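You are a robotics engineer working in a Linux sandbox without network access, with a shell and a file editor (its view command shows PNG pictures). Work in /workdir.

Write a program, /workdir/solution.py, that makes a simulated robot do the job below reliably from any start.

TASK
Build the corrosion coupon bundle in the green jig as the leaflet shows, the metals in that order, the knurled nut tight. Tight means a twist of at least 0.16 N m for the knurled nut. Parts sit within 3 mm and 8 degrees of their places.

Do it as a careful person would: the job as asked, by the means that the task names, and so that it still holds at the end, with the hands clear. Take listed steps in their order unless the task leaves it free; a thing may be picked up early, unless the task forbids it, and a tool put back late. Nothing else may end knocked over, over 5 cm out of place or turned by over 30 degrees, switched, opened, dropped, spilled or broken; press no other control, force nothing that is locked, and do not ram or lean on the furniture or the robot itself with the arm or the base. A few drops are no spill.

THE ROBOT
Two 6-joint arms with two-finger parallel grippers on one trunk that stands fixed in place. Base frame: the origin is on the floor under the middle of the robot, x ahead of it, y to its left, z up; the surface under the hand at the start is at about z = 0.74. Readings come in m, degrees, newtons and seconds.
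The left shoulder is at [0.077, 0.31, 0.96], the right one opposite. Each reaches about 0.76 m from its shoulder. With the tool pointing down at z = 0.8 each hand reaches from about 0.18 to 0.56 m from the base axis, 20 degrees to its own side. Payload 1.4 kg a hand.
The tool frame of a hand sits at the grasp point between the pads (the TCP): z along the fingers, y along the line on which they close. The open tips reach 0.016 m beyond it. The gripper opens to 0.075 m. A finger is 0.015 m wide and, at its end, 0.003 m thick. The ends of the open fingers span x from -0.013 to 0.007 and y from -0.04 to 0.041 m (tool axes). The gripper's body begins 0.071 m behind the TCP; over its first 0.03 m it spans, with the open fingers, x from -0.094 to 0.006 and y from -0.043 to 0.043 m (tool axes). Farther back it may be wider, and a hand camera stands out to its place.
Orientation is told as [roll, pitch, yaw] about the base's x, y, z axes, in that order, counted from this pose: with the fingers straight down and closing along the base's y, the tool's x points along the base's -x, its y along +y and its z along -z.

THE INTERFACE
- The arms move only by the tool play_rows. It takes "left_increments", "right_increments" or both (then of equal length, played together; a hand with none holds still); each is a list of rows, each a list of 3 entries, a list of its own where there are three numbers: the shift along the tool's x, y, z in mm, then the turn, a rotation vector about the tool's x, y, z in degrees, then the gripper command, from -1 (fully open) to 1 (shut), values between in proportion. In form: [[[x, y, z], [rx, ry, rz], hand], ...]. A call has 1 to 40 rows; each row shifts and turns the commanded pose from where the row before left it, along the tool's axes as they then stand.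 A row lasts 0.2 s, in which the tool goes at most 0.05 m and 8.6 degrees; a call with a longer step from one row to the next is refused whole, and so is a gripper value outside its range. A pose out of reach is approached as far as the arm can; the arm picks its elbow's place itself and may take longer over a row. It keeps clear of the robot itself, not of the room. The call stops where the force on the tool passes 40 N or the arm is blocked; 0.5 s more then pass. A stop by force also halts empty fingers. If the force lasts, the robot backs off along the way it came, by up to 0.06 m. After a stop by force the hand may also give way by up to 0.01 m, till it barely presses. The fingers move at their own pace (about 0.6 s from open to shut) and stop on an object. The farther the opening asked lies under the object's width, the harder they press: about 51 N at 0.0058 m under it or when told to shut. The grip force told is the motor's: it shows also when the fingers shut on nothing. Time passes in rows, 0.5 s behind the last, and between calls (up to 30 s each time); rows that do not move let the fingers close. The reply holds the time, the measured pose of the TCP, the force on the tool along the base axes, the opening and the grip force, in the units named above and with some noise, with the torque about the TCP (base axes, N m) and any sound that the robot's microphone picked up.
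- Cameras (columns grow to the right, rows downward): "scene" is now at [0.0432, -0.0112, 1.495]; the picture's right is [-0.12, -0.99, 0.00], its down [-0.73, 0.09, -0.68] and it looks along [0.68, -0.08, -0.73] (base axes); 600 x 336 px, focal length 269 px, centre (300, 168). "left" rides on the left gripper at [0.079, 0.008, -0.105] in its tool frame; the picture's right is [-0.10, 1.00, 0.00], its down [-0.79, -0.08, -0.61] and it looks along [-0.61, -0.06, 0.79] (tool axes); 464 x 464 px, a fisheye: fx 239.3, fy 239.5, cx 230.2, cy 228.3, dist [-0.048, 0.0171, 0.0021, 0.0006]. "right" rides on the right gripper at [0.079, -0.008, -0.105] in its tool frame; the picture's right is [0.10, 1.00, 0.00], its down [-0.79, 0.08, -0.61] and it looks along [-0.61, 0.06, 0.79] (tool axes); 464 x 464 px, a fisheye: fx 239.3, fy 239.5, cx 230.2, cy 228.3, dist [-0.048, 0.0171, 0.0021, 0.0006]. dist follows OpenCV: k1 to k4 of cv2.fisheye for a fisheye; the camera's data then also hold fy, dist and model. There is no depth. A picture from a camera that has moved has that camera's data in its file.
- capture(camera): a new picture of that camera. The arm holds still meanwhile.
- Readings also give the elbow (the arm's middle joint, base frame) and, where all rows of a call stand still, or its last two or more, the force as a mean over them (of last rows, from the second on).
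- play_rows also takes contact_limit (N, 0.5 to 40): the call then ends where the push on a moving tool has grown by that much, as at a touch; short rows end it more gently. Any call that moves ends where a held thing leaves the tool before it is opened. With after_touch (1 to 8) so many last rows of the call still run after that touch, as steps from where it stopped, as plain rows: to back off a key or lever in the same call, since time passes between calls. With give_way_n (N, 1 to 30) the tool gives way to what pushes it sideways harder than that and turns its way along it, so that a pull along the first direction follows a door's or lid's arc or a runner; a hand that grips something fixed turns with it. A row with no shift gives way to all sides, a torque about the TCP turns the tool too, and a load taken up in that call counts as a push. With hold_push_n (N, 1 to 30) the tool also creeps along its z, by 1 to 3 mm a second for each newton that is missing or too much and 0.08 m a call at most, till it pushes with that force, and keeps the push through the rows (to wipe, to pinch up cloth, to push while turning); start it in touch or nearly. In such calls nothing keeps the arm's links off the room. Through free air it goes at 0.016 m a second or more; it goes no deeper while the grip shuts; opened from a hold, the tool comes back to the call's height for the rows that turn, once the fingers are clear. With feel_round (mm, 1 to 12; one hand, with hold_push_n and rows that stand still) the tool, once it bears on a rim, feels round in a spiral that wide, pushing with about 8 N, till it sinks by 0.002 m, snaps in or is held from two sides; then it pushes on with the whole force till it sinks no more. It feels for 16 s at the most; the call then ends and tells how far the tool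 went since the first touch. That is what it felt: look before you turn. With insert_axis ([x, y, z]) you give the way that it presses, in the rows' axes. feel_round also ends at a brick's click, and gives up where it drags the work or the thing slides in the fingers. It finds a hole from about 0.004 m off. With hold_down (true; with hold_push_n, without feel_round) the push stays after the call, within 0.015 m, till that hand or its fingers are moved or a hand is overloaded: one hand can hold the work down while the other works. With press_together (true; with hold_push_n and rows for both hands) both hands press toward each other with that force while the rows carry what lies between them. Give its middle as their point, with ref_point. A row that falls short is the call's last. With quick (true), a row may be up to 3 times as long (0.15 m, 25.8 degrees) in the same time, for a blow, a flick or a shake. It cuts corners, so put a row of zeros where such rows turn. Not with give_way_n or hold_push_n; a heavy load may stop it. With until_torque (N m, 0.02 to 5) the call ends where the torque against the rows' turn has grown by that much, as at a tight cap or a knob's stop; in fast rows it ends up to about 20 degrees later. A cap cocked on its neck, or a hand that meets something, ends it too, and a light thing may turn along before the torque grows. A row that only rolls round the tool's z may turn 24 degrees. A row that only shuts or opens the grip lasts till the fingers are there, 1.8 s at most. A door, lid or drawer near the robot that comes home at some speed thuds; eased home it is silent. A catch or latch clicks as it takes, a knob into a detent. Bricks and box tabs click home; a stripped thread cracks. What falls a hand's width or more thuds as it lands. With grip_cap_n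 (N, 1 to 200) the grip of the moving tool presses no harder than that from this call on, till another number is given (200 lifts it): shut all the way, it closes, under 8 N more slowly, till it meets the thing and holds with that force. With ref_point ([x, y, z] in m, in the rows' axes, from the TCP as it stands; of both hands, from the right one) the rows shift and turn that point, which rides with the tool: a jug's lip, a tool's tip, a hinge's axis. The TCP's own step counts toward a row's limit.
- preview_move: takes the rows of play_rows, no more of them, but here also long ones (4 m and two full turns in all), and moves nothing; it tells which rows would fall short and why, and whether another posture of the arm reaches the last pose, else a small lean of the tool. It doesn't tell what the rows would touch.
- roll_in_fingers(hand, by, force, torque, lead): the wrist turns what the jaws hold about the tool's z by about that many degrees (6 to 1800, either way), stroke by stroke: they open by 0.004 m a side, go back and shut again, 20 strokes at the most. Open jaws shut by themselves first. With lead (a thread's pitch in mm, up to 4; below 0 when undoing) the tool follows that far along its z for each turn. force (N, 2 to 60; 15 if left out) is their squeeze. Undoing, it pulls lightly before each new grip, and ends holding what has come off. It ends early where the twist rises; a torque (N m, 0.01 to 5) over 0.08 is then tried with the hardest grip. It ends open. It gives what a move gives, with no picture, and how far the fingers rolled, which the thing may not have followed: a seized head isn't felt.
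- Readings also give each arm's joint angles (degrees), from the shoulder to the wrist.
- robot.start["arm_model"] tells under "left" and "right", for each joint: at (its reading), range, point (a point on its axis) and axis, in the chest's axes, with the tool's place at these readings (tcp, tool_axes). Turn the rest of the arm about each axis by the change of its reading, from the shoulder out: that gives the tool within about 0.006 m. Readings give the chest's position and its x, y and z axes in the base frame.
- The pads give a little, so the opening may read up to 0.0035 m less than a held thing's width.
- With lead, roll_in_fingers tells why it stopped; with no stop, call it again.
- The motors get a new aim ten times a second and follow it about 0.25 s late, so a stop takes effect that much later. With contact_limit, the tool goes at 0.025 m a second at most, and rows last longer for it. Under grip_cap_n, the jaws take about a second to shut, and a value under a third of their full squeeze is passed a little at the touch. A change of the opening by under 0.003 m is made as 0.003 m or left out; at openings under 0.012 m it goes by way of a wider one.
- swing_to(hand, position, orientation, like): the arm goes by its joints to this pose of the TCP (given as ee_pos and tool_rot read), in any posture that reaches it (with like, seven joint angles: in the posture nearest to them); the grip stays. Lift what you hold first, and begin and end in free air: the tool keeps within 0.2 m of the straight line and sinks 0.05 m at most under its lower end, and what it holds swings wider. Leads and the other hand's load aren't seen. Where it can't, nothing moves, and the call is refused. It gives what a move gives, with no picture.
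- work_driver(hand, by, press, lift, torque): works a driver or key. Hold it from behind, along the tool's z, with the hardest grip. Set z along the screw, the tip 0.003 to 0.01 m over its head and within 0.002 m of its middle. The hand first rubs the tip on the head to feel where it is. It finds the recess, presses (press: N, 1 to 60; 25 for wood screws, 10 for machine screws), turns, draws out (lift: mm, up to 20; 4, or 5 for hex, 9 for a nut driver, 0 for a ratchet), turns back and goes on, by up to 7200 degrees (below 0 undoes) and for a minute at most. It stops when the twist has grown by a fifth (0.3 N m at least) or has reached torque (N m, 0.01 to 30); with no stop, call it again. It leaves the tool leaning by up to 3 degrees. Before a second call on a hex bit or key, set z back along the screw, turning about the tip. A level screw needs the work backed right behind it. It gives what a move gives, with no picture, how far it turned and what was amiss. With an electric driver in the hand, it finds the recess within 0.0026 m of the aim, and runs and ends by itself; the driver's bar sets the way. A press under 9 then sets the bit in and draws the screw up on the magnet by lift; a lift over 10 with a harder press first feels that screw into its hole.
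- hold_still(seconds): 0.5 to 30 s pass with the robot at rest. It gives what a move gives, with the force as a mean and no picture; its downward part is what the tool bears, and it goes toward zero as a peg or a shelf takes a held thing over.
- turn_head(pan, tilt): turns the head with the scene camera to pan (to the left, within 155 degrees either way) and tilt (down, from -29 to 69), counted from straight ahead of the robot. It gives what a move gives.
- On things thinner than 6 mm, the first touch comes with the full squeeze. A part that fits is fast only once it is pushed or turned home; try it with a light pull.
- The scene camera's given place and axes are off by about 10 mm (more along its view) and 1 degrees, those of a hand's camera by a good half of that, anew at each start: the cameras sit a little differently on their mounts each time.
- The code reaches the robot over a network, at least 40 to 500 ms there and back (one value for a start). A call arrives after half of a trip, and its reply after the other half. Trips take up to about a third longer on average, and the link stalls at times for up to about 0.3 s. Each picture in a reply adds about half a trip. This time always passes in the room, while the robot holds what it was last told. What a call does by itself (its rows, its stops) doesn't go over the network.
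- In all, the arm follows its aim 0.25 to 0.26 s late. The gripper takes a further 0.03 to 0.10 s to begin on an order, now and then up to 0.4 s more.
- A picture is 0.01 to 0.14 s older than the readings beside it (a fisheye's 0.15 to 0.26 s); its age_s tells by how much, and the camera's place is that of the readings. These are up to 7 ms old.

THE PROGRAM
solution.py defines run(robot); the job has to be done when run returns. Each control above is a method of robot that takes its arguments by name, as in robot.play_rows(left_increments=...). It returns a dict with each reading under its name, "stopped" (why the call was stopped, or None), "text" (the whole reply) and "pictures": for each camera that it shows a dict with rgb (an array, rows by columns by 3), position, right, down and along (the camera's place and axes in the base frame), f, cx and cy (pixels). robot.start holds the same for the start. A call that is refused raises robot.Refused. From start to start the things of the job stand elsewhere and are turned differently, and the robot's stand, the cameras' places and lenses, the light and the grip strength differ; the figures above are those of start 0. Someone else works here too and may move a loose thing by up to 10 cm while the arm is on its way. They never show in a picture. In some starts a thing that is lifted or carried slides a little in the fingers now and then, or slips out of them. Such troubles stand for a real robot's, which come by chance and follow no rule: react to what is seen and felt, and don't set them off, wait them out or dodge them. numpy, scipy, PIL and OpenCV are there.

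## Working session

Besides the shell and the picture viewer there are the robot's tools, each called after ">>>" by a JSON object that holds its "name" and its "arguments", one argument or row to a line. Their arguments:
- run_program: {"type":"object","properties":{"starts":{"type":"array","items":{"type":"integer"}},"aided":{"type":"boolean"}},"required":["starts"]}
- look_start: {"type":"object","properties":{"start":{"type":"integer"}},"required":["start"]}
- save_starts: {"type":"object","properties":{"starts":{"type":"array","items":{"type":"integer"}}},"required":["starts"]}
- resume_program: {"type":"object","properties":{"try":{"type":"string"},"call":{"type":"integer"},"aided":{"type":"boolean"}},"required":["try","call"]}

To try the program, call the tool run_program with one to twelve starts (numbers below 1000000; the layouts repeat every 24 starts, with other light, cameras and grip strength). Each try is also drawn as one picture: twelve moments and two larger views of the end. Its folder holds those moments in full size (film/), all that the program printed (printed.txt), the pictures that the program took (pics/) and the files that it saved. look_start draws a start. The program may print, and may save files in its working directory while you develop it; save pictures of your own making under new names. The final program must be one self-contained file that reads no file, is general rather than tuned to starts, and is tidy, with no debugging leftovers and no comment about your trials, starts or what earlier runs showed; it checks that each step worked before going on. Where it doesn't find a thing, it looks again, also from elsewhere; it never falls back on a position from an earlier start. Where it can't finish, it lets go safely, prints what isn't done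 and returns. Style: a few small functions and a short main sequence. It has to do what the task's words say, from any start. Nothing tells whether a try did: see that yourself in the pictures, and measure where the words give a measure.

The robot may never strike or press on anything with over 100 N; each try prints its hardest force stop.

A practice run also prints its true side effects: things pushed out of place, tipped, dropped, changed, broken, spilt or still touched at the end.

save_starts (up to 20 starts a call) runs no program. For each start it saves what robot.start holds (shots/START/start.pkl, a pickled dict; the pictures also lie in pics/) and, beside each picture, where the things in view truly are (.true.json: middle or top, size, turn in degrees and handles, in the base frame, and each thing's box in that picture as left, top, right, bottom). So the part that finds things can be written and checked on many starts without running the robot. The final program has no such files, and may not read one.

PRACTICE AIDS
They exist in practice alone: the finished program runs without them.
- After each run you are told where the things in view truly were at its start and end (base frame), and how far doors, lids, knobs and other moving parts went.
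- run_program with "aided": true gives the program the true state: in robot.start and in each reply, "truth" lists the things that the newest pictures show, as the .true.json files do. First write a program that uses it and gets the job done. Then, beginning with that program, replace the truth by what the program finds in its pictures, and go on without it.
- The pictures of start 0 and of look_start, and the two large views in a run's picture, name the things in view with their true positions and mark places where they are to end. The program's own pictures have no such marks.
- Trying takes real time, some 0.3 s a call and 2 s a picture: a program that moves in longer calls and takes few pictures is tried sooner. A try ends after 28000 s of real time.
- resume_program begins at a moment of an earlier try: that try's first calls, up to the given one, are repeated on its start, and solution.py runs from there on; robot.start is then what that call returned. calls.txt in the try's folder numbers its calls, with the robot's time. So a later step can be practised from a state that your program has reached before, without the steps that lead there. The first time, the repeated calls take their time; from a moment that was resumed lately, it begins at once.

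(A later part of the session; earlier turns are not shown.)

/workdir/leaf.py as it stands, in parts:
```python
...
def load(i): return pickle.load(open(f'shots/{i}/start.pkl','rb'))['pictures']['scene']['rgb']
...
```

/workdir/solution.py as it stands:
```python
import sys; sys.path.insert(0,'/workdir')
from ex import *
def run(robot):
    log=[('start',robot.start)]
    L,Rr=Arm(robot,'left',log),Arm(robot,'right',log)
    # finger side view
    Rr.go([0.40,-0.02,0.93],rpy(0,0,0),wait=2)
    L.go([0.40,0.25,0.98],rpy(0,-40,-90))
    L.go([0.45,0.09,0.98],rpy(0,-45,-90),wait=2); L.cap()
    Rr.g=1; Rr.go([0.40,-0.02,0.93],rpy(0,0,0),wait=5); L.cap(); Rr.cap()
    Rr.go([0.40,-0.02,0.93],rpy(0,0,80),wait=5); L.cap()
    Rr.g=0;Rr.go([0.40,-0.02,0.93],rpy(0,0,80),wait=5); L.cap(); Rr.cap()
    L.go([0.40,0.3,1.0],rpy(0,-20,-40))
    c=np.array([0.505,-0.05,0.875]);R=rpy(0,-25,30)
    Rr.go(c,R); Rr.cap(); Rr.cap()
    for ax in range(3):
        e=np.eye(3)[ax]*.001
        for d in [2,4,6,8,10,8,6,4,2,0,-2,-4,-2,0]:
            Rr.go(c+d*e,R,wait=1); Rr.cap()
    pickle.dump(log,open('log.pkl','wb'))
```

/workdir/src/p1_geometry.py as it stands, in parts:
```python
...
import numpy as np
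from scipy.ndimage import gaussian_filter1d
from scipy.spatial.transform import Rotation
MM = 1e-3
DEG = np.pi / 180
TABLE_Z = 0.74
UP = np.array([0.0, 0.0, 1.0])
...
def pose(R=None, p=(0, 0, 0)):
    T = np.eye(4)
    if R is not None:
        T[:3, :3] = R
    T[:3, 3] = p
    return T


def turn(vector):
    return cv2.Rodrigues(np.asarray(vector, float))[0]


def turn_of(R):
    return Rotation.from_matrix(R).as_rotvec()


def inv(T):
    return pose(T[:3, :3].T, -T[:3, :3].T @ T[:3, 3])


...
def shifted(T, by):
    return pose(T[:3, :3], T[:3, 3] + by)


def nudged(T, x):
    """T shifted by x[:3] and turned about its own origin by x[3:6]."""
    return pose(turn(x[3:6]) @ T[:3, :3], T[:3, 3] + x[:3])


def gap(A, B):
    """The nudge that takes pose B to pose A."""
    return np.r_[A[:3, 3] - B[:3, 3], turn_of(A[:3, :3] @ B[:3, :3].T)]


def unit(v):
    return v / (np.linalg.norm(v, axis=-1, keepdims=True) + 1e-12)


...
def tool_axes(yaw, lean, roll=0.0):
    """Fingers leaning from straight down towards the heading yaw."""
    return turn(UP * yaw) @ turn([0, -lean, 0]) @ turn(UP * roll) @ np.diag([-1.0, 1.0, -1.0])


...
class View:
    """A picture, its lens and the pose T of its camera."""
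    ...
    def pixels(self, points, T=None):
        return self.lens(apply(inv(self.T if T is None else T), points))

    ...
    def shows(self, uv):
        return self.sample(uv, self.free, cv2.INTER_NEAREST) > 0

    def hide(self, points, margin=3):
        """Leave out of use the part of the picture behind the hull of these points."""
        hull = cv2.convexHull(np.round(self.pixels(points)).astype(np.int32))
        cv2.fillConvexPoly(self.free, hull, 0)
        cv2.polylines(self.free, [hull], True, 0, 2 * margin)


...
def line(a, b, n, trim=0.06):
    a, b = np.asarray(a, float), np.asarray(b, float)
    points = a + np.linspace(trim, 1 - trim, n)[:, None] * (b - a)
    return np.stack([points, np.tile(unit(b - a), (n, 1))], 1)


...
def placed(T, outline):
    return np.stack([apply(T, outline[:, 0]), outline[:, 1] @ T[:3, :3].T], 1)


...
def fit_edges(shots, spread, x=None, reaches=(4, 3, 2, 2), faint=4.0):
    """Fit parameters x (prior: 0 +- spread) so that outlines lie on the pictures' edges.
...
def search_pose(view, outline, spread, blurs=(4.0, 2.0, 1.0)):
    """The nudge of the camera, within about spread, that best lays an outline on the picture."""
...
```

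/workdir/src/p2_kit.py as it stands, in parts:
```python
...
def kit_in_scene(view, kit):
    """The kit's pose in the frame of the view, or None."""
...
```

```bash
cd /workdir; cat fing.py; cat t5.py; cat cam.py; cat mk.py; cat zoom.py
```

```text
from ba import *
from kin import rpy
F0=dict(x0=7.3,z0=14.8,t0=1.8,t1=5.9,t2=14.4,xa=-7,xb=-32,xs=-1.2,x1=7.3,yb=0,ya=0,yt=0)
FN=list(F0)
def fmodel(F,w):
    X=[];T=[];G=[]
    def line(a,b,n,g,lo=.05,hi=.95):
        a=np.array(a,float);b=np.array(b,float);t=np.linspace(lo,hi,n)
        for s in(-1,1):
            X.append((a+t[:,None]*(b-a))*[1,s,1]);T.append(np.tile((b-a)/np.linalg.norm(b-a)*[1,s,1],(n,1)));G.extend([g]*n)
    h=w/2
    line([F['x0'],h,F['z0']],[F['x0'],h+F['t0'],F['z0']],3,0,.35,.65)
    line([F['x0'],h+F['t0'],F['z0']],[F['x1'],h+F['t1'],-8],10,1,.15,.85)
    line([F['x0'],h+F['yt'],F['z0']],[-4,h+F['yt'],F['z0']],4,3,.3,.8)
    line([F['x1'],h+F['t1']+F['xs'],-8],[F['x1'],h+F['t2'],-32],10,2,.2,.9)
    line([F['xa'],h+F['ya'],13],[F['xb'],h+F['yb'],-23],14,3,.1,1)
    return np.vstack(X)/1000,np.vstack(T),np.array(G)
def fsearch(c,F,w):
    g=cv2.GaussianBlur(np.log(c.rgb.max(2)+10.),(0,0),1)
    X,T,G=fmodel(F,w);u,n=normals(c,X,T)
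    mid=c.proj(X+np.sign(X[:,1:2])*np.array([0,1,0])*np.where(G==3,.001,-.001)[:,None]+np.array([0,0,-.001])*(G==0)[:,None])
    n*=-np.sign(((mid-u)*n).sum(1))[:,None]
    best=[]
    rng=np.random.default_rng(0);mu=np.zeros(6);sd=np.array([4,4,4,.6,.6,.6]);C=np.diag(sd**2)
    for it in range(8):
        xs=rng.multivariate_normal(mu,C,1500 if it==0 else 400);R=Rot.from_rotvec(np.radians(xs[:,3:])).as_matrix()@c.R0
        uu=c.pc((X[None]-(c.p0+xs[:,:3]/1000)[:,None])@R)
        a=(uu+2*n).round().astype(int);b=(uu-2*n).round().astype(int)
        sc=np.clip(g[a[...,1],a[...,0]]-g[b[...,1],b[...,0]],-.3,.8).mean(1)-.002*((xs/sd)**2).sum(1)
        e=xs[np.argsort(-sc)[:25]];mu=e[:5].mean(0);C=np.cov(e.T)*1.3+np.diag(sd**2)*.002
    return mu
cams=[]
for i in range(24):
    st=pickle.load(open(f'shots/{i}/start.pkl','rb'))
    for side in['left','right']:
        c=Cam(st['pictures'][side]);Rt=rpy(*st[side+'_tool_rot']);pt=np.array(st[side+'_ee_pos'])
        c.p=c.p0=(c.p-pt)@Rt;c.R=c.R0=Rt.T@c.R;c.w=75;c.side=side;c.i=i
        c.x=fsearch(c,F0,75);cams.append(c)
for side in['left','right']:
    print(side,np.mean([c.p0 for c in cams if c.side==side],0)*1000,np.std([c.p0 for c in cams if c.side==side],0)*1000,Rot.from_matrix([c.R0 for c in cams if c.side==side]).mean().as_rotvec(degrees=True),np.std(Rot.from_matrix([c.R0 for c in cams if c.side==side]).as_rotvec(degrees=True),0))
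print('f',[round(c.f[0]) for c in cams[::2]])
fv=np.array([F0[k] for k in FN],float);sd=np.array([4,4,4,.6,.6,.6])
log=pickle.load(open('runs/006_start0/log.pkl','rb'));extra=[l for l in log if l[0]=='cap' and l[1]=='right'][:3]
for r in[3,3,2,2,2,2,2,2]:
    F=dict(zip(FN,fv))
    for c in cams:
        setpose(c,c.x);X,T,G=fmodel(F,c.w);u,n=normals(c,X,T);d,w=measure(c,u,n,r);c.k_=w>6;c.m=(u+d[:,None]*n)[c.k_];c.n=n[c.k_]
    def res(c,fv,x):
        setpose(c,x);return ((c.proj(fmodel(dict(zip(FN,fv)),c.w)[0][c.k_])-c.m)*c.n).sum(1)
    for gn in range(3):
        N=len(FN)+6*len(cams);H=np.zeros((N,N));b=np.zeros(N);al=[]
        for i,c in enumerate(cams):
            v=np.r_[fv,c.x];e=res(c,fv,c.x);J=np.array([(res(c,(v+d)[:len(FN)],(v+d)[len(FN):])-e)/1e-3 for d in np.eye(len(v))*1e-3]).T
            w=1/(1+(e/(r/6))**2)/.3**2;ix=np.r_[:len(FN),len(FN)+6*i:len(FN)+6*i+6];al.append(e)
            H[np.ix_(ix,ix)]+=J.T@(J*w[:,None])+np.diag(np.r_[np.zeros(len(FN)),1/sd**2]);b[ix]+=J.T@(w*e)+np.r_[np.zeros(len(FN)),c.x/sd**2]
        H[:len(FN),:len(FN)]+=np.eye(len(FN))/9;b[:len(FN)]+=(fv-list(F0.values()))/9;d=-np.linalg.solve(H+1e-6*np.eye(N),b);fv=fv+d[:len(FN)]
        for i,c in enumerate(cams):c.x=c.x+d[len(FN)+6*i:][:6]
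    print({k:round(float(v),2) for k,v in zip(FN,fv)},np.median(np.abs(np.concatenate(al))))
xs=np.array([c.x for c in cams]);print(xs.mean(0),xs.std(0),np.abs(xs).max(0));print(xs[:4])

from zoom import zoom
ims=[]
F=dict(zip(FN,fv))
for l in extra:
    c=Cam(l[3]['pictures']['right']);c.p,c.R=cams[1].p,cams[1].R;c.w=l[2]['right_width']*1000;cams.append(c);c.p0,c.R0,c.x=cams[1].p0,cams[1].R0,cams[1].x
for c in [cams[1],cams[-3],cams[-2]]:
    setpose(c,c.x);im=zoom((255*(c.rgb[...,::-1]/255)**.6).astype(np.uint8),(140,185,330,285),5,0)
    for p in c.proj(fmodel(F,c.w)[0]): cv2.circle(im,tuple(int(v) for v in ((p-[140,185])*5)*16),20,(0,0,255),-1,cv2.LINE_AA,4)
    ims.append(im)
cv2.imwrite('v/a.png',np.vstack(ims))
exec(open('src/p1_geometry.py').read()+open('src/p2_kit.py').read())
import pickle,json,time
for i in range(24):
    st=pickle.load(open(f'shots/{i}/start.pkl','rb'));v=View(st['pictures']['scene']);v.T[2,3]-=.74
    t=time.time();T=kit_in_scene(v,Kit())
    rod=[t['centre'] for c in ['scene','left','right'] for t in json.load(open(f'shots/{i}/pics/000_{c}.true.json'))['things'] if t['name']=='tie rod'][0]
    print(i,None if T is None else (np.round((T[:2,3]-[.505,rod[1]+.125])*1000),round(turn_of(T[:3,:3])[2]/DEG,1)),[a for c,a in green_spots(v)[:2]],round(time.time()-t,1))
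import numpy as np, cv2, json, pickle
from scipy.spatial.transform import Rotation as Rot
from scipy.ndimage import map_coordinates
class Cam:
    def __init__(s,pic):
        s.rgb=pic['rgb']; s.p=np.array(pic['position'],float)
        s.R=Rot.from_matrix(np.array([pic['right'],pic['down'],pic['along']]).T).as_matrix()
        s.f=np.array([pic['f'],pic.get('fy',pic['f'])]); s.c=np.array([pic['cx'],pic['cy']]); s.k=np.array(pic['dist']) if 'dist' in pic else None
    def pc(s,X):
        if s.k is None: return X[...,:2]/X[...,2:]*s.f+s.c
        r=np.hypot(X[...,0],X[...,1])+1e-12; t=np.arctan2(r,X[...,2]); t2=t*t
        d=t*(1+t2*(s.k[0]+t2*(s.k[1]+t2*(s.k[2]+t2*s.k[3]))))
        return X[...,:2]*(d/r)[...,None]*s.f+s.c
    def proj(s,X): return s.pc((np.asarray(X,float)-s.p)@s.R)
    def rayc(s,uv):
        m=(np.asarray(uv,float)-s.c)/s.f
        if s.k is None:
            v=np.concatenate([m,np.ones(m.shape[:-1]+(1,))],-1); return v/np.linalg.norm(v,axis=-1,keepdims=True)
        d=np.linalg.norm(m,axis=-1)+1e-12; t=d.copy()
        for _ in range(8):
            t2=t*t; t=d/(1+t2*(s.k[0]+t2*(s.k[1]+t2*(s.k[2]+t2*s.k[3]))))
        return np.concatenate([m*(np.sin(t)/d)[...,None],np.cos(t)[...,None]],-1)
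    def ray(s,uv): return s.rayc(uv)@s.R.T
    def onz(s,uv,z):
        r=s.ray(uv); return s.p+r*((z-s.p[2])/r[...,2])[...,None]
def loadpic(f):
    c=json.load(open(f[:-3]+'json')); c['rgb']=cv2.imread(f)[...,::-1].copy(); return c
import sys,cv2,numpy as np
# mk.py out cols scale files...
out,cols,sc=sys.argv[1],int(sys.argv[2]),float(sys.argv[3])
ims=[]
for f in sys.argv[4:]:
    crop=None
    if '@' in f: f,c=f.split('@'); crop=[int(v) for v in c.split(',')]
    im=cv2.imread(f)
    if crop: im=im[crop[1]:crop[3],crop[0]:crop[2]]
    im=cv2.resize(im,None,fx=sc,fy=sc,interpolation=cv2.INTER_CUBIC if sc>1 else cv2.INTER_AREA)
    cv2.putText(im,f.split('/')[-1][:-4],(4,14),0,0.45,(0,255,255),1)
    ims.append(im)
H=max(i.shape[0] for i in ims);W=max(i.shape[1] for i in ims)
ims=[cv2.copyMakeBorder(i,0,H-i.shape[0],0,W-i.shape[1],0) for i in ims]
while len(ims)%cols: ims.append(ims[0]*0)
cv2.imwrite(out,np.vstack([np.hstack(ims[i:i+cols]) for i in range(0,len(ims),cols)]))
import sys,cv2,numpy as np
def zoom(f,box,sc,grid=20,gain=1.0):
    im=cv2.imread(f) if isinstance(f,str) else f
    x0,y0,x1,y1=box
    M=np.array([[sc,0,-x0*sc],[0,sc,-y0*sc]],float)
    o=cv2.warpAffine(im,M,(int((x1-x0)*sc),int((y1-y0)*sc)),flags=cv2.INTER_CUBIC)
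    o=np.clip(o*gain,0,255).astype(np.uint8)
    if grid:
        for x in range((x0//grid+1)*grid,x1,grid):
            cv2.putText(o,str(x),(int((x-x0)*sc)-12,12),0,0.4,(0,255,255),1)
            for y in range((y0//grid+1)*grid,y1,grid):
                cv2.circle(o,(int((x-x0)*sc),int((y-y0)*sc)),1,(0,0,255),-1)
        for y in range((y0//grid+1)*grid,y1,grid): cv2.putText(o,str(y),(0,int((y-y0)*sc)+4),0,0.4,(0,255,255),1)
    return o
if __name__=='__main__':
    cv2.imwrite(sys.argv[1],zoom(sys.argv[2],[int(v) for v in sys.argv[3].split(',')],float(sys.argv[4]),gain=float(sys.argv[5]) if len(sys.argv)>5 else 1))
```

View /workdir/start0/pics/000_scene.png

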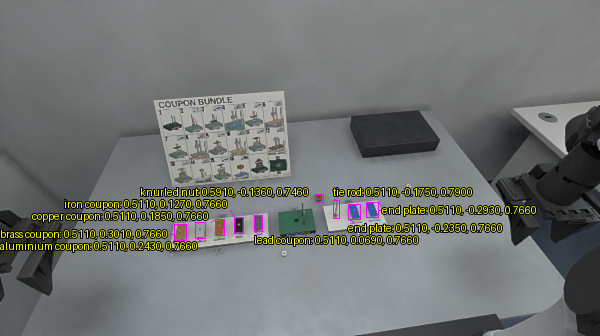

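```bash
cd /workdir; ls v runs/006_start0/pics | head -120; python -c "
import pickle
st=pickle.load(open('shots/0/start.pkl','rb'))
print({k:v for k,v in st.items() if k not in('pictures','text')})
"
```

```text
runs/006_start0/pics:
000_left.json
000_left.png
000_right.json
000_right.png
000_scene.json
000_scene.png
005_left.json
005_left.png
008_left.json
008_left.png
009_right.json
009_right.png
011_left.json
011_left.png
013_left.json
013_left.png
014_right.json
014_right.png
018_right.json
018_right.png
020_right.json
020_right.png
022_right.json
022_right.png
024_right.json
024_right.png
026_right.json
026_right.png
029_right.json
029_right.png
031_right.json
031_right.png
033_right.json
033_right.png
036_right.json
036_right.png
038_right.json
038_right.png
040_right.json
040_right.png
042_right.json
042_right.png
045_right.json
045_right.png
047_right.json
047_right.png
049_right.json
049_right.png
051_right.json
051_right.png
054_right.json
054_right.png
056_right.json
056_right.png
058_right.json
058_right.png
060_right.json
060_right.png
063_right.json
063_right.png
065_right.json
065_right.png
067_right.json
067_right.png
069_right.json
069_right.png
072_right.json
072_right.png
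074_right.json
074_right.png
076_right.json
076_right.png
078_right.json
078_right.png
081_right.json
081_right.png
083_right.json
083_right.png
085_right.json
085_right.png
087_right.json
087_right.png
090_right.json
090_right.png
092_right.json
092_right.png
094_right.json
094_right.png
096_right.json
096_right.png
099_right.json
099_right.png
101_right.json
101_right.png
103_right.json
103_right.png
106_right.json
106_right.png
108_right.json
108_right.png
110_right.json
110_right.png
112_right.json
112_right.png
115_right.json
115_right.png

v:
a.png
b.png
leaf0.png
leaf1.png
s0.png
scenes0.png
scenes1.png
{'stopped': None, 't': 0.0, 'left_ee_pos': [0.2732, 0.4445, 1.0149], 'left_tool_rot': [0.4, 0.0, 0.6], 'left_contact_force': [0.6, -0.2, -0.2], 'left_moment': [0.01, 0.01, 0.0], 'left_width': 0.075, 'left_grasp_force': 0.1, 'left_joint angles': [-29.2, 5.2, 0.0, 91.3, 83.4, 90.4, -28.6], 'left_elbow': [0.0978, 0.321, 1.2229], 'right_ee_pos': [0.2456, -0.4744, 1.0234], 'right_tool_rot': [-0.5, 0.1, -0.5], 'right_contact_force': [0.5, -1.0, 0.0], 'right_moment': [-0.03, 0.03, -0.03], 'right_width': 0.075, 'right_grasp_force': 0.1, 'right_joint angles': [-37.0, 4.1, 0.0, 90.5, 85.2, 90.4, -36.5], 'right_elbow': [0.0909, -0.3229, 1.223], 'chest position': [-0.0, -0.0001, 0.9601], 'chest axes': [[1.0, -0.0002, 0.0], [0.0002, 1.0, 0.0], [0.0, 0.0, 1.0]], 'head pan, tilt': [-7.1, 47.1], 'arm_model': {'left': {'at': [-29.2, 5.19, 0.0, 91.27, 83.36, 90.41, -28.6], 'range': [[-148.0, 173.0], [-88.0, 118.0], [0.0, 0.0], [2.0, 175.0], [-88.0, 88.0], [2.0, 178.0], [-118.0, 118.0]], 'point': [[0.06, 0.3, -0.0409], [0.0775, 0.3097, 0.0], [0.0775, 0.3097, 0.0], [0.0983, 0.3214, 0.2629], [0.3167, 0.4435, 0.2949], [0.3514, 0.4629, 0.2211], [0.3169, 0.4439, 0.1856]], 'axis': [[0.0, 0.0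, -1.0], [-0.4879, 0.8729, 0.0], [0.0, 0.0, 0.0], [-0.4879, 0.8729, 0.0], [-0.4879, 0.8729, 0.0], [0.8729, 0.4879, 0.0031], [0.0007, -0.0077, 1.0]], 'slides': [False, False, False, False, False, False, False], 'tcp': [0.2728, 0.4444, 0.0547], 'tool_axes': [[-0.9999, -0.0105, 0.0007], [-0.0105, 0.9999, 0.0077], [-0.0007, 0.0077, -1.0]]}, 'right': {'at': [-36.99, 4.05, 0.0, 90.51, 85.24, 90.44, -36.51], 'range': [[-148.0, 173.0], [-88.0, 118.0], [0.0, 0.0], [2.0, 175.0], [-88.0, 88.0], [2.0, 178.0], [-118.0, 118.0]], 'point': [[0.06, -0.3, -0.0409], [0.076, -0.312, 0.0], [0.076, -0.312, 0.0], [0.0909, -0.3232, 0.2633], [0.2898, -0.473, 0.3037], [0.3215, -0.497, 0.2298], [0.2899, -0.4735, 0.1944]], 'axis': [[0.0, 0.0, 1.0], [0.6016, 0.7988, 0.0], [0.0, 0.0, 0.0], [0.6016, 0.7988, 0.0], [0.6016, 0.7988, 0.0], [-0.7988, 0.6016, -0.0034], [-0.0019, -0.0082, -1.0]], 'slides': [False, False, False, False, False, False, False], 'tcp': [0.2457, -0.4742, 0.0634], 'tool_axes': [[-1.0, 0.0084, 0.0019], [0.0084, 0.9999, -0.0082], [-0.0019, -0.0082, -1.0]]}}}
```

View /workdir/v/leaf1.png

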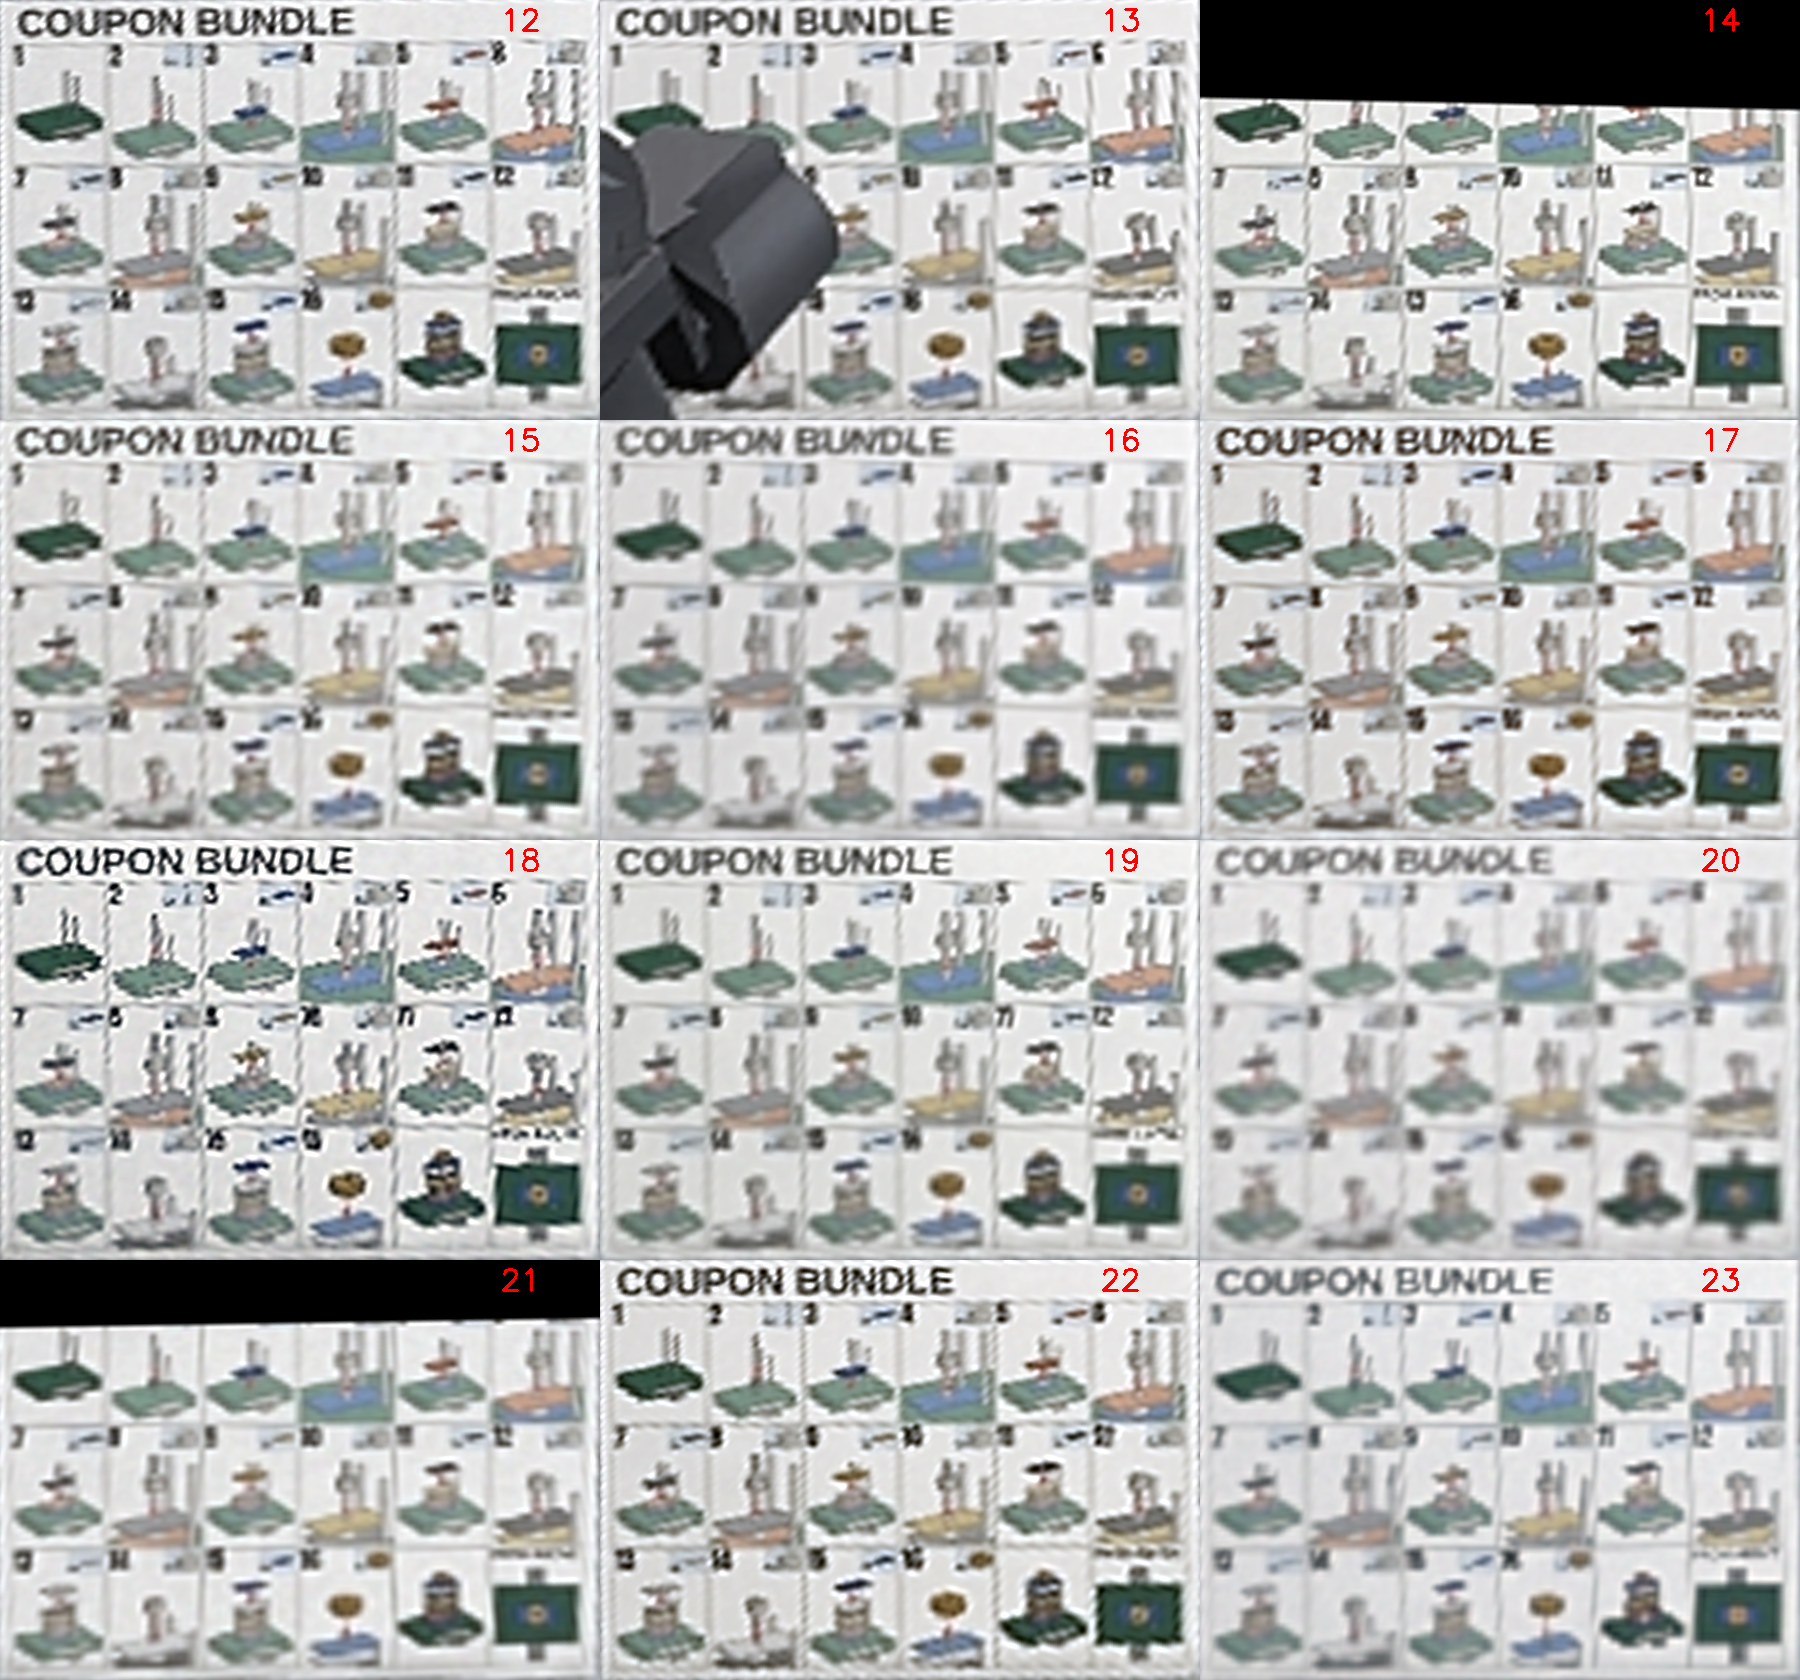

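```bash
cd /workdir; python mk.py v/a.png 3 1.2 runs/006_start0/pics/{005_left,008_left,009_right,011_left,014_right,018_right}.png
```

```text
(no output)
```

View /workdir/v/a.png

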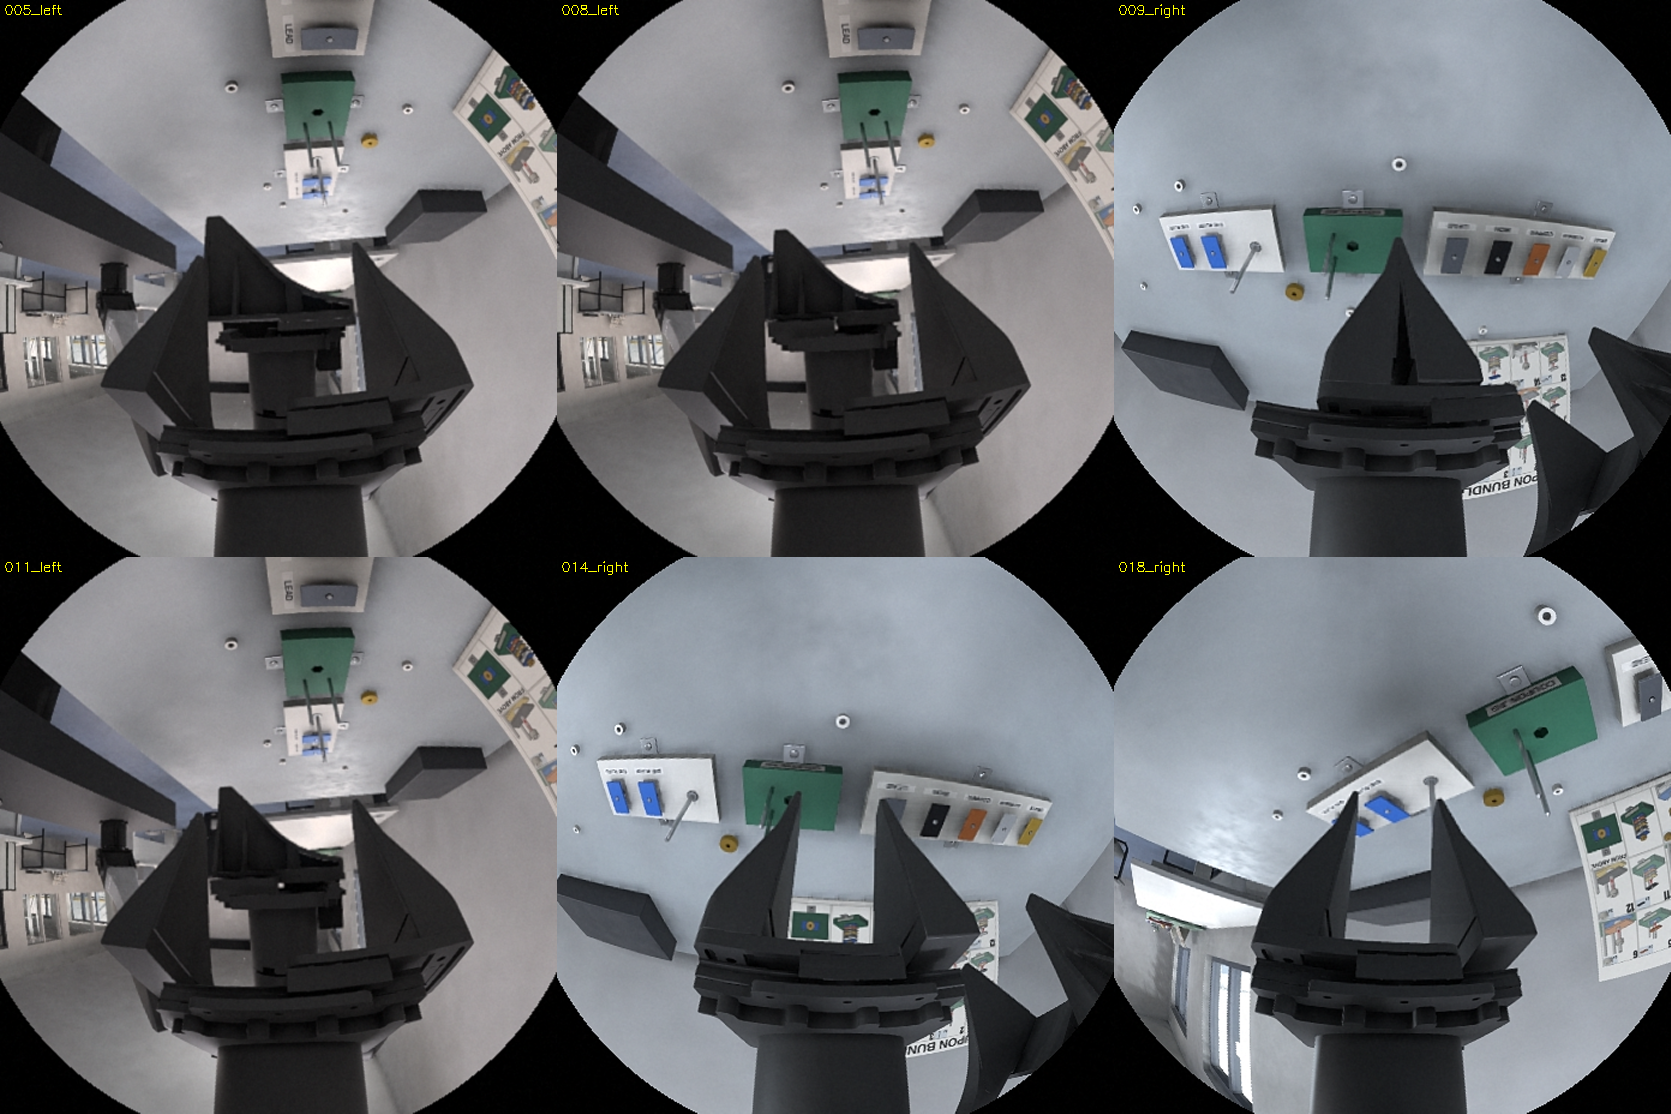

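```bash
cd /workdir; cat > src/p3_arm.py <<'EOF'


# ---------------------------------------------------------------- the arms

JOINTS = [0, 1, 3, 4, 5, 6]
WIDE = 0.075
FRICTION = np.array([0.15, 0.4, 0.75, 0.85, 0.7, 0.9]) * DEG
BACK_OFF = np.array([0.9, 1.2, 1.8, 2.6, 2.2, 2.6]) * DEG
MARGIN = np.array([3, 3, 20, 5, 5, 5]) * DEG


class Chain:
    """The nominal kinematics of one arm; frame takes the base frame to the kit's."""

    def __init__(self, start, side):
        model, chest = start["arm_model"][side], np.array(start["chest position"])
        self.zero = np.radians(model["at"])[JOINTS]
        self.low, self.high = np.radians(model["range"])[JOINTS].T
        self.points = np.array(model["point"])[JOINTS] + chest
        self.axes = unit(np.array(model["axis"])[JOINTS])
        self.tool = pose(Rotation.from_matrix(np.array(model["tool_axes"]).T).as_matrix(), model["tcp"] + chest)
        self.frame = pose(None, -TABLE_Z * UP)

    def forward(self, q):
        """The tool's pose and its Jacobian."""
        R, p = self.frame[:3, :3], self.frame[:3, 3]
        axes, points = np.empty((2, 6, 3))
        for k in range(6):
            axes[k], points[k] = R @ self.axes[k], R @ self.points[k] + p
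            R = R @ turn(self.axes[k] * (q[k] - self.zero[k]))
            p = points[k] - R @ self.points[k]
        T = pose(R, p) @ self.tool
        return T, np.vstack([np.cross(axes, T[:3, 3] - points).T, axes.T])

    def inverse(self, T, q, margin=MARGIN):
        """The joints that bring the tool nearest to T, and by how much it then misses."""
        weight = np.array([1, 1, 1, 0.5, 0.5, 0.5])
        low, high = self.low + margin * [1, 1, 0.2, 1, 1, 1], self.high - margin
        q = np.clip(q, low, high)
        for _ in range(40):
            now, J = self.forward(q)
            miss, J = gap(T, now) * weight, J * weight[:, None]
            pull = J.T @ miss
            J[:, ((q >= high) & (pull > 0)) | ((q <= low) & (pull < 0))] = 0
            step = np.linalg.solve(J.T @ J + 2e-5 * np.eye(6), J.T @ miss)
            if np.abs(step).max() < 3e-5:
                break
            q = np.clip(q + step * min(1, 0.4 / np.abs(step).max()), low, high)
        return q, np.linalg.norm(miss)


class Errors:
    """How far the tool truly is from its reading: a Gaussian process that learns from pictures."""

    def __init__(self):
        self.samples, self.values, self.noises = [], [], []

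    @staticmethod
    def features(q, T, J, travel):
        whole = np.eye(6)
        whole[:3, 3:] = np.cross(np.eye(3), T[:3, 3]).T
        steady = np.hstack([J * 2.2 * DEG, whole * [0.015, 0.015, 0.003, 0.003, 0.003, 0.015]])
        smooth = np.hstack([J * 0.5 * DEG, np.diag([1, 1, 1, 3, 3, 3]) * MM])
        return q, travel, steady, smooth, J * 0.2 * DEG

    @staticmethod
    def kernel(these, those):
        a, b = [[np.array(column) for column in zip(*samples)] for samples in (these, those)]
        near = np.exp(-0.5 * ((a[0][:, None] - b[0]) ** 2).sum(2) / 0.8 ** 2)
        lately = np.exp(-np.abs(a[1][:, None] - b[1]) / 2.0)
        steady, smooth, drift = (np.vstack(x) @ np.vstack(y).T for x, y in zip(a[2:], b[2:]))
        return steady + smooth * np.kron(near, np.ones((6, 6))) + drift * np.kron(lately, np.ones((6, 6)))

    def learn(self, sample, value, noise):
        for kept, new in ((self.samples, sample), (self.values, value), (self.noises, noise)):
            kept.append(new)
            del kept[12:-30]
        self.weights = np.linalg.inv(self.kernel(self.samples, self.samples) + block_diag(*self.noises))
        self.gains = self.weights @ np.concatenate(self.values)

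    def mean(self, sample):
        return self.kernel([sample], self.samples) @ self.gains if self.samples else np.zeros(6)

    def spread(self, sample):
        covariance = self.kernel([sample], [sample])
        if self.samples:
            cross = self.kernel([sample], self.samples)
            covariance = covariance - cross @ self.weights @ cross.T
        return np.sqrt(np.abs(np.diag(covariance)))


def finger_corners(opening):
    """Corners of the two fingers' hulls in the tool frame."""
    section = [(14.5, 8, -5, 2), (-8, 9, -20, 5.5), (-32, 9, -45, 14), (-52, 9, -75, 25), (-71, 9, -94, 25)]
    finger = np.array([(x, y, z) for z, near, far, thick in section
                       for x, y in ((near, 0), (near, thick), (far, thick / 2), (far, 0))]) * MM
    finger[:, 1] += opening / 2
    return [finger * [1, side, 1] for side in (-1, 1)]


class Arm:
    """One arm with its camera. Poses are true poses of the tool in the kit frame."""

    def __init__(self, robot, side, kit):
        self.robot, self.side, self.kit = robot, side, kit
        self.sign = 1 if side == "left" else -1
        self.chain, self.errors = Chain(robot.start, side), Errors()
        self.q, self.travel = self.chain.zero, 0.0
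        self.read(robot.start)
        self.aim, self.lag = self.q.copy(), None
        self.opening = self.width
        self.mount = inv(self.reading) @ View(robot.start["pictures"][side]).T
        self.home = np.array([-35, 0, 85, 84, 90, -35]) * DEG

    def read(self, reply):
        self.reply = reply
        axes = Rotation.from_euler("xyz", reply[self.side + "_tool_rot"], degrees=True).as_matrix()
        self.reading = pose(axes @ tool_axes(0, 0), reply[self.side + "_ee_pos"])
        q = np.radians(reply[self.side + "_joint angles"])[JOINTS]
        q = self.chain.inverse(self.chain.frame @ self.reading, q, -FRICTION)[0]
        self.travel += np.abs(q - self.q).max()
        self.q, self.width = q, reply[self.side + "_width"]

    def sample(self, q):
        return self.errors.features(q, *self.chain.forward(q), self.travel)

    def pose_at(self, q):
        return nudged(self.chain.forward(q)[0], self.errors.mean(self.sample(q)))

    @property
    def T(self):
        return self.pose_at(self.q)

    def solve(self, T, q=None, margin=MARGIN):
        """The joint readings at which the tool is nearest to T, and by how much it then misses."""
        q = self.q if q is None else q
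        for _ in range(3):
            q, miss = self.chain.inverse(nudged(T, -self.errors.mean(self.sample(q))), q, margin)
        return q, miss

    def rows(self, aims, step):
        """Rows that lead the command through these joint positions."""
        rows, q, here = [], self.aim, self.chain.forward(self.aim)[0]
        grip = float(np.clip(1 - 2 * self.opening / WIDE, -1, 1))
        for aim in aims:
            ways = np.array([self.chain.forward(q + s * (aim - q))[1] @ (aim - q) for s in (0, 0.5, 1)])
            n = max(np.linalg.norm(ways[:, :3], axis=1).max() / step, np.linalg.norm(ways[:, 3:], axis=1).max() / (7.5 * DEG))
            for between in np.linspace(q, aim, int(n) + 2)[1:]:
                there = self.chain.forward(between)[0]
                move, here = inv(here) @ there, there
                rows.append((between, [(move[:3, 3] / MM).tolist(), (turn_of(move[:3, :3]) / DEG).tolist(), grip]))
            q = aim
        return rows

    def play(self, aims, step=0.035, rest=0, **options):
        """Command these joint positions in turn; False if the robot broke the move off."""
        aims = [np.clip(aim, self.chain.low + DEG, self.chain.high - MARGIN * 0.4) for aim in aims]
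        rows = self.rows(aims + (aims or [self.aim])[-1:] * rest, step)
        for first in range(0, len(rows), 40):
            joints, chunk = zip(*rows[first:first + 40])
            self.read(self.robot.play_rows(**{self.side + "_increments": list(chunk)}, **options))
            self.aim = joints[-1]
            if self.reply["stopped"] or "as far as the arm can" in self.reply["text"]:
                note("broken off", self.reply["text"][:300])  #DEV
                self.aim = self.q.copy()
                return False
        return True

    def set_opening(self, opening, **options):
        self.opening = opening
        self.play([], rest=1, **options)

    def settle(self, T, lift=0.02):
        """Come to T from above, each joint always from the same side, so that its friction lag repeats."""
        q = self.solve(T, margin=MARGIN * 0.6)[0]
        above = self.solve(shifted(T, UP * lift), q, MARGIN * 0.6)[0]
        way = np.where(np.abs(q - above) > 0.01 * lift, np.sign(q - above), 1) * [0, 1, 1, 1, 0, 0] + [1, 0, 0, 0, 1, 1]
        if self.lag is None or np.any(way != self.way):
            self.lag, self.way = -way * FRICTION, way
        sideways = way * BACK_OFF * [1, 0, 0, 0, 1, 1]
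        run_up = np.where(np.abs(q - above) < BACK_OFF, q - way * BACK_OFF, above)
        self.play([self.aim + above - q, run_up - self.lag, (above + q) / 2 - self.lag, q - self.lag], 0.01, rest=2)
        self.lag = self.q - self.aim

    def shift(self, by, step=0.005, **options):
        """Move the command along a straight line."""
        T, n = self.T, int(np.linalg.norm(by) / 0.015) + 1
        joints = [self.q]
        for k in range(1, n + 1):
            joints.append(self.solve(shifted(T, np.multiply(by, k / n)), joints[-1], MARGIN * 0.4)[0])
        return self.play([self.aim + q - self.q for q in joints[1:]], step, **options)

    def snap(self):
        """A picture from the hand, with the hand itself masked."""
        view = View(self.robot.capture(camera=self.side)["pictures"][self.side])
        view.T = self.mount
        view.bare = view.free.copy()
        for corners in finger_corners(self.width):
            view.hide(corners)
        view.hide(np.array([(x, y, z) for x in (0.012, 0.03) for y in (-0.055, 0, 0.055) for z in (-0.062, -0.15)]))
        view.T = self.T @ self.mount
        keep(self, view)  #DEV
        return view

    def locate(self, view):
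        """Set the view's pose by the kit's edges and learn the arm's error from it; False if they don't fit."""
        sample = self.sample(self.q)
        T, spread = self.T, self.errors.spread(sample) + np.array([1, 1, 1, 5, 5, 5]) * MM
        outline = self.kit.outline(view.T[:3, 3])
        if view.shows(view.pixels(outline[:, 0])).sum() < 40:
            return False
        for search in (0, 1, 2):
            view.T = T @ self.mount
            if search or spread[:3].max() > 4 * MM:
                view.T = nudged(view.T, search_pose(view, outline, spread * max(1, search)))
            first = view.T @ inv(self.mount)
            outline = self.kit.outline(view.T[:3, 3])
            x, covariance, share = fit_edges([(view, lambda x: placed(first @ inv(nudged(first, x)), outline))], spread)
            note("locate", search, round(share, 2), gap(nudged(first, x), T) / MM, spread[:3] / MM, np.sqrt(np.diag(covariance))[:3] / MM)  #DEV
            if share > 0.55:
                floor = np.diag(np.array([0.1, 0.1, 0.1, 1, 1, 1]) * MM) ** 2
                self.errors.learn(sample, gap(nudged(first, x), self.chain.forward(self.q)[0]), 4 * covariance + floor)
                break
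        view.T = self.T @ self.mount
        keep(self, view, outline)  #DEV
        return share > 0.55
EOF
sed -i 's/^from scipy.ndimage import gaussian_filter1d/from scipy.linalg import block_diag\nfrom scipy.ndimage import gaussian_filter1d/' src/p1_geometry.py
cat > src/dev.py <<'EOF'


import pickle, os, sys, time, traceback
np.set_printoptions(precision=1, suppress=True, linewidth=200)
LOG, KEPT, NOTES = [], [], []


def note(*a):
    NOTES.append(f"[{len(LOG) - 1}] " + " ".join(str(x) for x in a))
    if os.environ.get("ECHO"):
        print(NOTES[-1])


def keep(arm, view, outline=None):
    n = len(LOG) - 1
    if not KEPT or KEPT[-1]["n"] != n:
        KEPT.append(dict(n=n, side=arm.side, q=arm.q.copy(), width=arm.width, mount=arm.mount.copy(), outlines=[], frame=arm.chain.frame))
    KEPT[-1].update(T=view.T.copy(), free=np.packbits(view.free))
    if outline is not None:
        KEPT[-1]["outlines"].append(view.pixels(outline[:, 0]))


class Recorder:
    def __init__(s, robot):
        s.robot, s.start, s.Refused = robot, robot.start, robot.Refused
        LOG.append(("start", {}, robot.start))

    def __getattr__(s, name):
        def call(**k):
            r = getattr(s.robot, name)(**k)
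            LOG.append((name, k, r))
            return r
        return call


def dump():
    pickle.dump((LOG, KEPT), open("log.pkl", "wb"))
    open("notes.txt", "w").write("\n".join(NOTES) + "\n")


def recorded(f):
    def run(robot):
        t = time.time()
        try:
            f(Recorder(robot))
        except Exception:
            note(traceback.format_exc())
            print(traceback.format_exc()[-900:])
        finally:
            dump()
            print("calls", len(LOG), "real s", round(time.time() - t), "cpu", round(time.process_time()))
    return run
EOF
cat > build.py <<'EOF'
import sys,glob,re
# build.py final | build.py dev [extra.py]
parts=''.join(open(f).read() for f in sorted(glob.glob('/workdir/src/p*.py')))
if sys.argv[1]=='final':
    parts=''.join(l for l in parts.splitlines(True) if '#DEV' not in l)
else:
    parts+=open('/workdir/src/dev.py').read()+''.join(open(f).read() for f in sys.argv[2:])+'\nrun = recorded(run)\n'
open('/workdir/solution.py','w').write(parts)
compile(parts,'solution.py','exec'); print(len(parts.splitlines()),'lines')
EOF
cat > lib.py <<'EOF'
import glob,pickle
exec(compile(''.join(open(f).read() for f in sorted(glob.glob('/workdir/src/p*.py')))+open('/workdir/src/dev.py').read(),'solution.py','exec'))
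def load(run):
    return pickle.load(open(glob.glob(f'/workdir/runs/{run:03d}_*/log.pkl')[0],'rb'))
def kept_view(log,k):
    v=View(log[k['n']][2]['pictures'][k['side']]); v.bare=v.free.copy(); v.T=k['T']; v.free=np.unpackbits(k['free']).reshape(v.free.shape); return v
def render(v,outlines=(),box=(0,0,464,464),sc=1,text='',mask=False,gamma=1):
    im=(255*(v.rgb[...,::-1]/255)**gamma).astype(np.uint8).copy()
    if mask: im[v.free==0]=im[v.free==0]//2+np.array([60,0,0],np.uint8)
    M=np.array([[sc,0,-box[0]*sc],[0,sc,-box[1]*sc]],float)
    im=cv2.warpAffine(im,M,(int((box[2]-box[0])*sc),int((box[3]-box[1])*sc)),flags=cv2.INTER_CUBIC)
    for i,o in enumerate(outlines):
        for p in o:
            if np.abs(p).max()<3000: cv2.circle(im,tuple(int(x) for x in (p-box[:2])*sc*16),int(10+2*sc),[(0,0,255),(0,255,255),(255,0,255),(255,255,0)][i%4],-1,cv2.LINE_AA,4)
    cv2.putText(im,text,(4,14),0,0.5,(0,255,255),1)
    return im
def sheet(ims,cols,out='/workdir/v/a.png'):
    ims=list(ims)
    while len(ims)%cols: ims.append(ims[0]*0)
    cv2.imwrite(out,np.vstack([np.hstack(ims[i:i+cols]) for i in range(0,len(ims),cols)]))
EOF
cat > e1.py <<'EOF'

def run(robot):
    kit = Kit()
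    arms = [Arm(robot, s, kit) for s in ("left", "right")]
    view = View(robot.start["pictures"]["scene"]); view.T[2, 3] -= TABLE_Z
    K = kit_in_scene(view, kit)
    for a in arms:
        a.chain.frame = inv(K) @ a.chain.frame
    for a in arms:
        a.play([a.home])
    for a in arms:
        F = a.chain.frame
        def at(x, y, z, yaw, lean):
            return F @ pose(tool_axes(a.sign * yaw * DEG, lean * DEG), [x, a.sign * y, TABLE_Z + z])
        a.play([a.solve(at(0.30, 0.30, 0.13, 0, 0))[0]], rest=2)
        for w in (0.075, 0.05, 0.028, 0.012):
            a.set_opening(w); a.play([], rest=2); a.snap()
        a.set_opening(0.075)
        for spot in [(0.42, 0.12, 0.18, -20, 5), (0.36, 0.12, 0.18, -40, -10), (0.52, 0.15, 0.18, -20, 20), (0.52, 0.38, 0.18, 10, 15), (0.38, 0.42, 0.18, 30, -10)]:
            q, miss = a.solve(at(*spot))
            note("spot", spot, miss / MM, q / DEG)
            a.play([q], rest=3); note("lag", (a.q - a.aim) / DEG)
            a.locate(a.snap())
        if a.side == "right":
            for lean in range(0, 45, 3):
                T = pose(tool_axes(20 * DEG, lean * DEG), [0, 0, 0.125])
                q, miss = a.solve(T)
                if miss < 0.5 * MM: break
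            note("lean", lean)
            a.play([a.solve(shifted(T, UP * 0.03))[0]], rest=2); a.locate(a.snap())
            for k in range(6):
                a.settle(T); note("reading err", gap(a.T, T) / MM, "lag", (a.q - a.aim) / DEG * 10, a.way)
                a.locate(a.snap()); note("ERR", gap(a.T, T) / MM)
            for k in range(3):
                a.shift(-UP * 0.005, rest=1); a.locate(a.snap()); note("down", gap(a.T, T) / MM)
            a.shift(UP * 0.06)
        a.play([a.home])
    note(robot.preview_move(right_increments=[[[0, 0, 10], [0, 0, 0], -1]])["text"])
EOF
python build.py dev e1.py
```

```text
652 lines
```

>>> {"name": "run_program", "arguments": {
  "starts": [0]
}}

```text
start 0: the program ran to its end; ended at 102 s after 74 calls; force stops 0; side effects: none; picture: runs/007_start0/film.png
truly, at the start (base frame, m): tie rod middle [0.511, -0.175, 0.79], turned -90.0 degrees; end plate middle [0.511, -0.235, 0.766], turned 0.0 degrees; copper coupon middle [0.511, 0.185, 0.766], turned 0.0 degrees; spacer middle [0.444, -0.38, 0.744], turned -129.0 degrees; lead coupon middle [0.511, 0.069, 0.766], turned 0.0 degrees; spacer middle [0.42, -0.276, 0.744], turned -74.0 degrees; brass coupon middle [0.511, 0.301, 0.766], turned 0.0 degrees; iron coupon middle [0.511, 0.127, 0.766], turned 0.0 degrees; spacer middle [0.409, -0.002, 0.744], turned -167.0 degrees; aluminium coupon middle [0.511, 0.243, 0.766], turned 0.0 degrees; end plate middle [0.511, -0.293, 0.766], turned 0.0 degrees; knurled nut middle [0.591, -0.136, 0.746], turned -152.0 degrees
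truly, at the end (base frame, m): tie rod middle [0.511, -0.175, 0.79], turned -90.0 degrees; end plate middle [0.511, -0.235, 0.766], turned 0.0 degrees; copper coupon middle [0.511, 0.185, 0.766], turned 0.0 degrees; lead coupon middle [0.511, 0.069, 0.766], turned 0.0 degrees; spacer middle [0.42, -0.276, 0.744], turned -74.0 degrees; brass coupon middle [0.511, 0.301, 0.766], turned 0.0 degrees; spacer middle [0.676, 0.159, 0.744], turned -156.0 degrees; iron coupon middle [0.511, 0.127, 0.766], turned 0.0 degrees; spacer middle [0.409, -0.002, 0.744], turned -167.0 degrees; aluminium coupon middle [0.511, 0.243, 0.766], turned 0.0 degrees; spacer middle [0.632, -0.058, 0.744], turned 57.0 degrees; end plate middle [0.511, -0.293, 0.766], turned 0.0 degrees; knurled nut middle [0.591, -0.136, 0.746], turned -152.0 degrees
calls 75 real s 90 cpu 4
```

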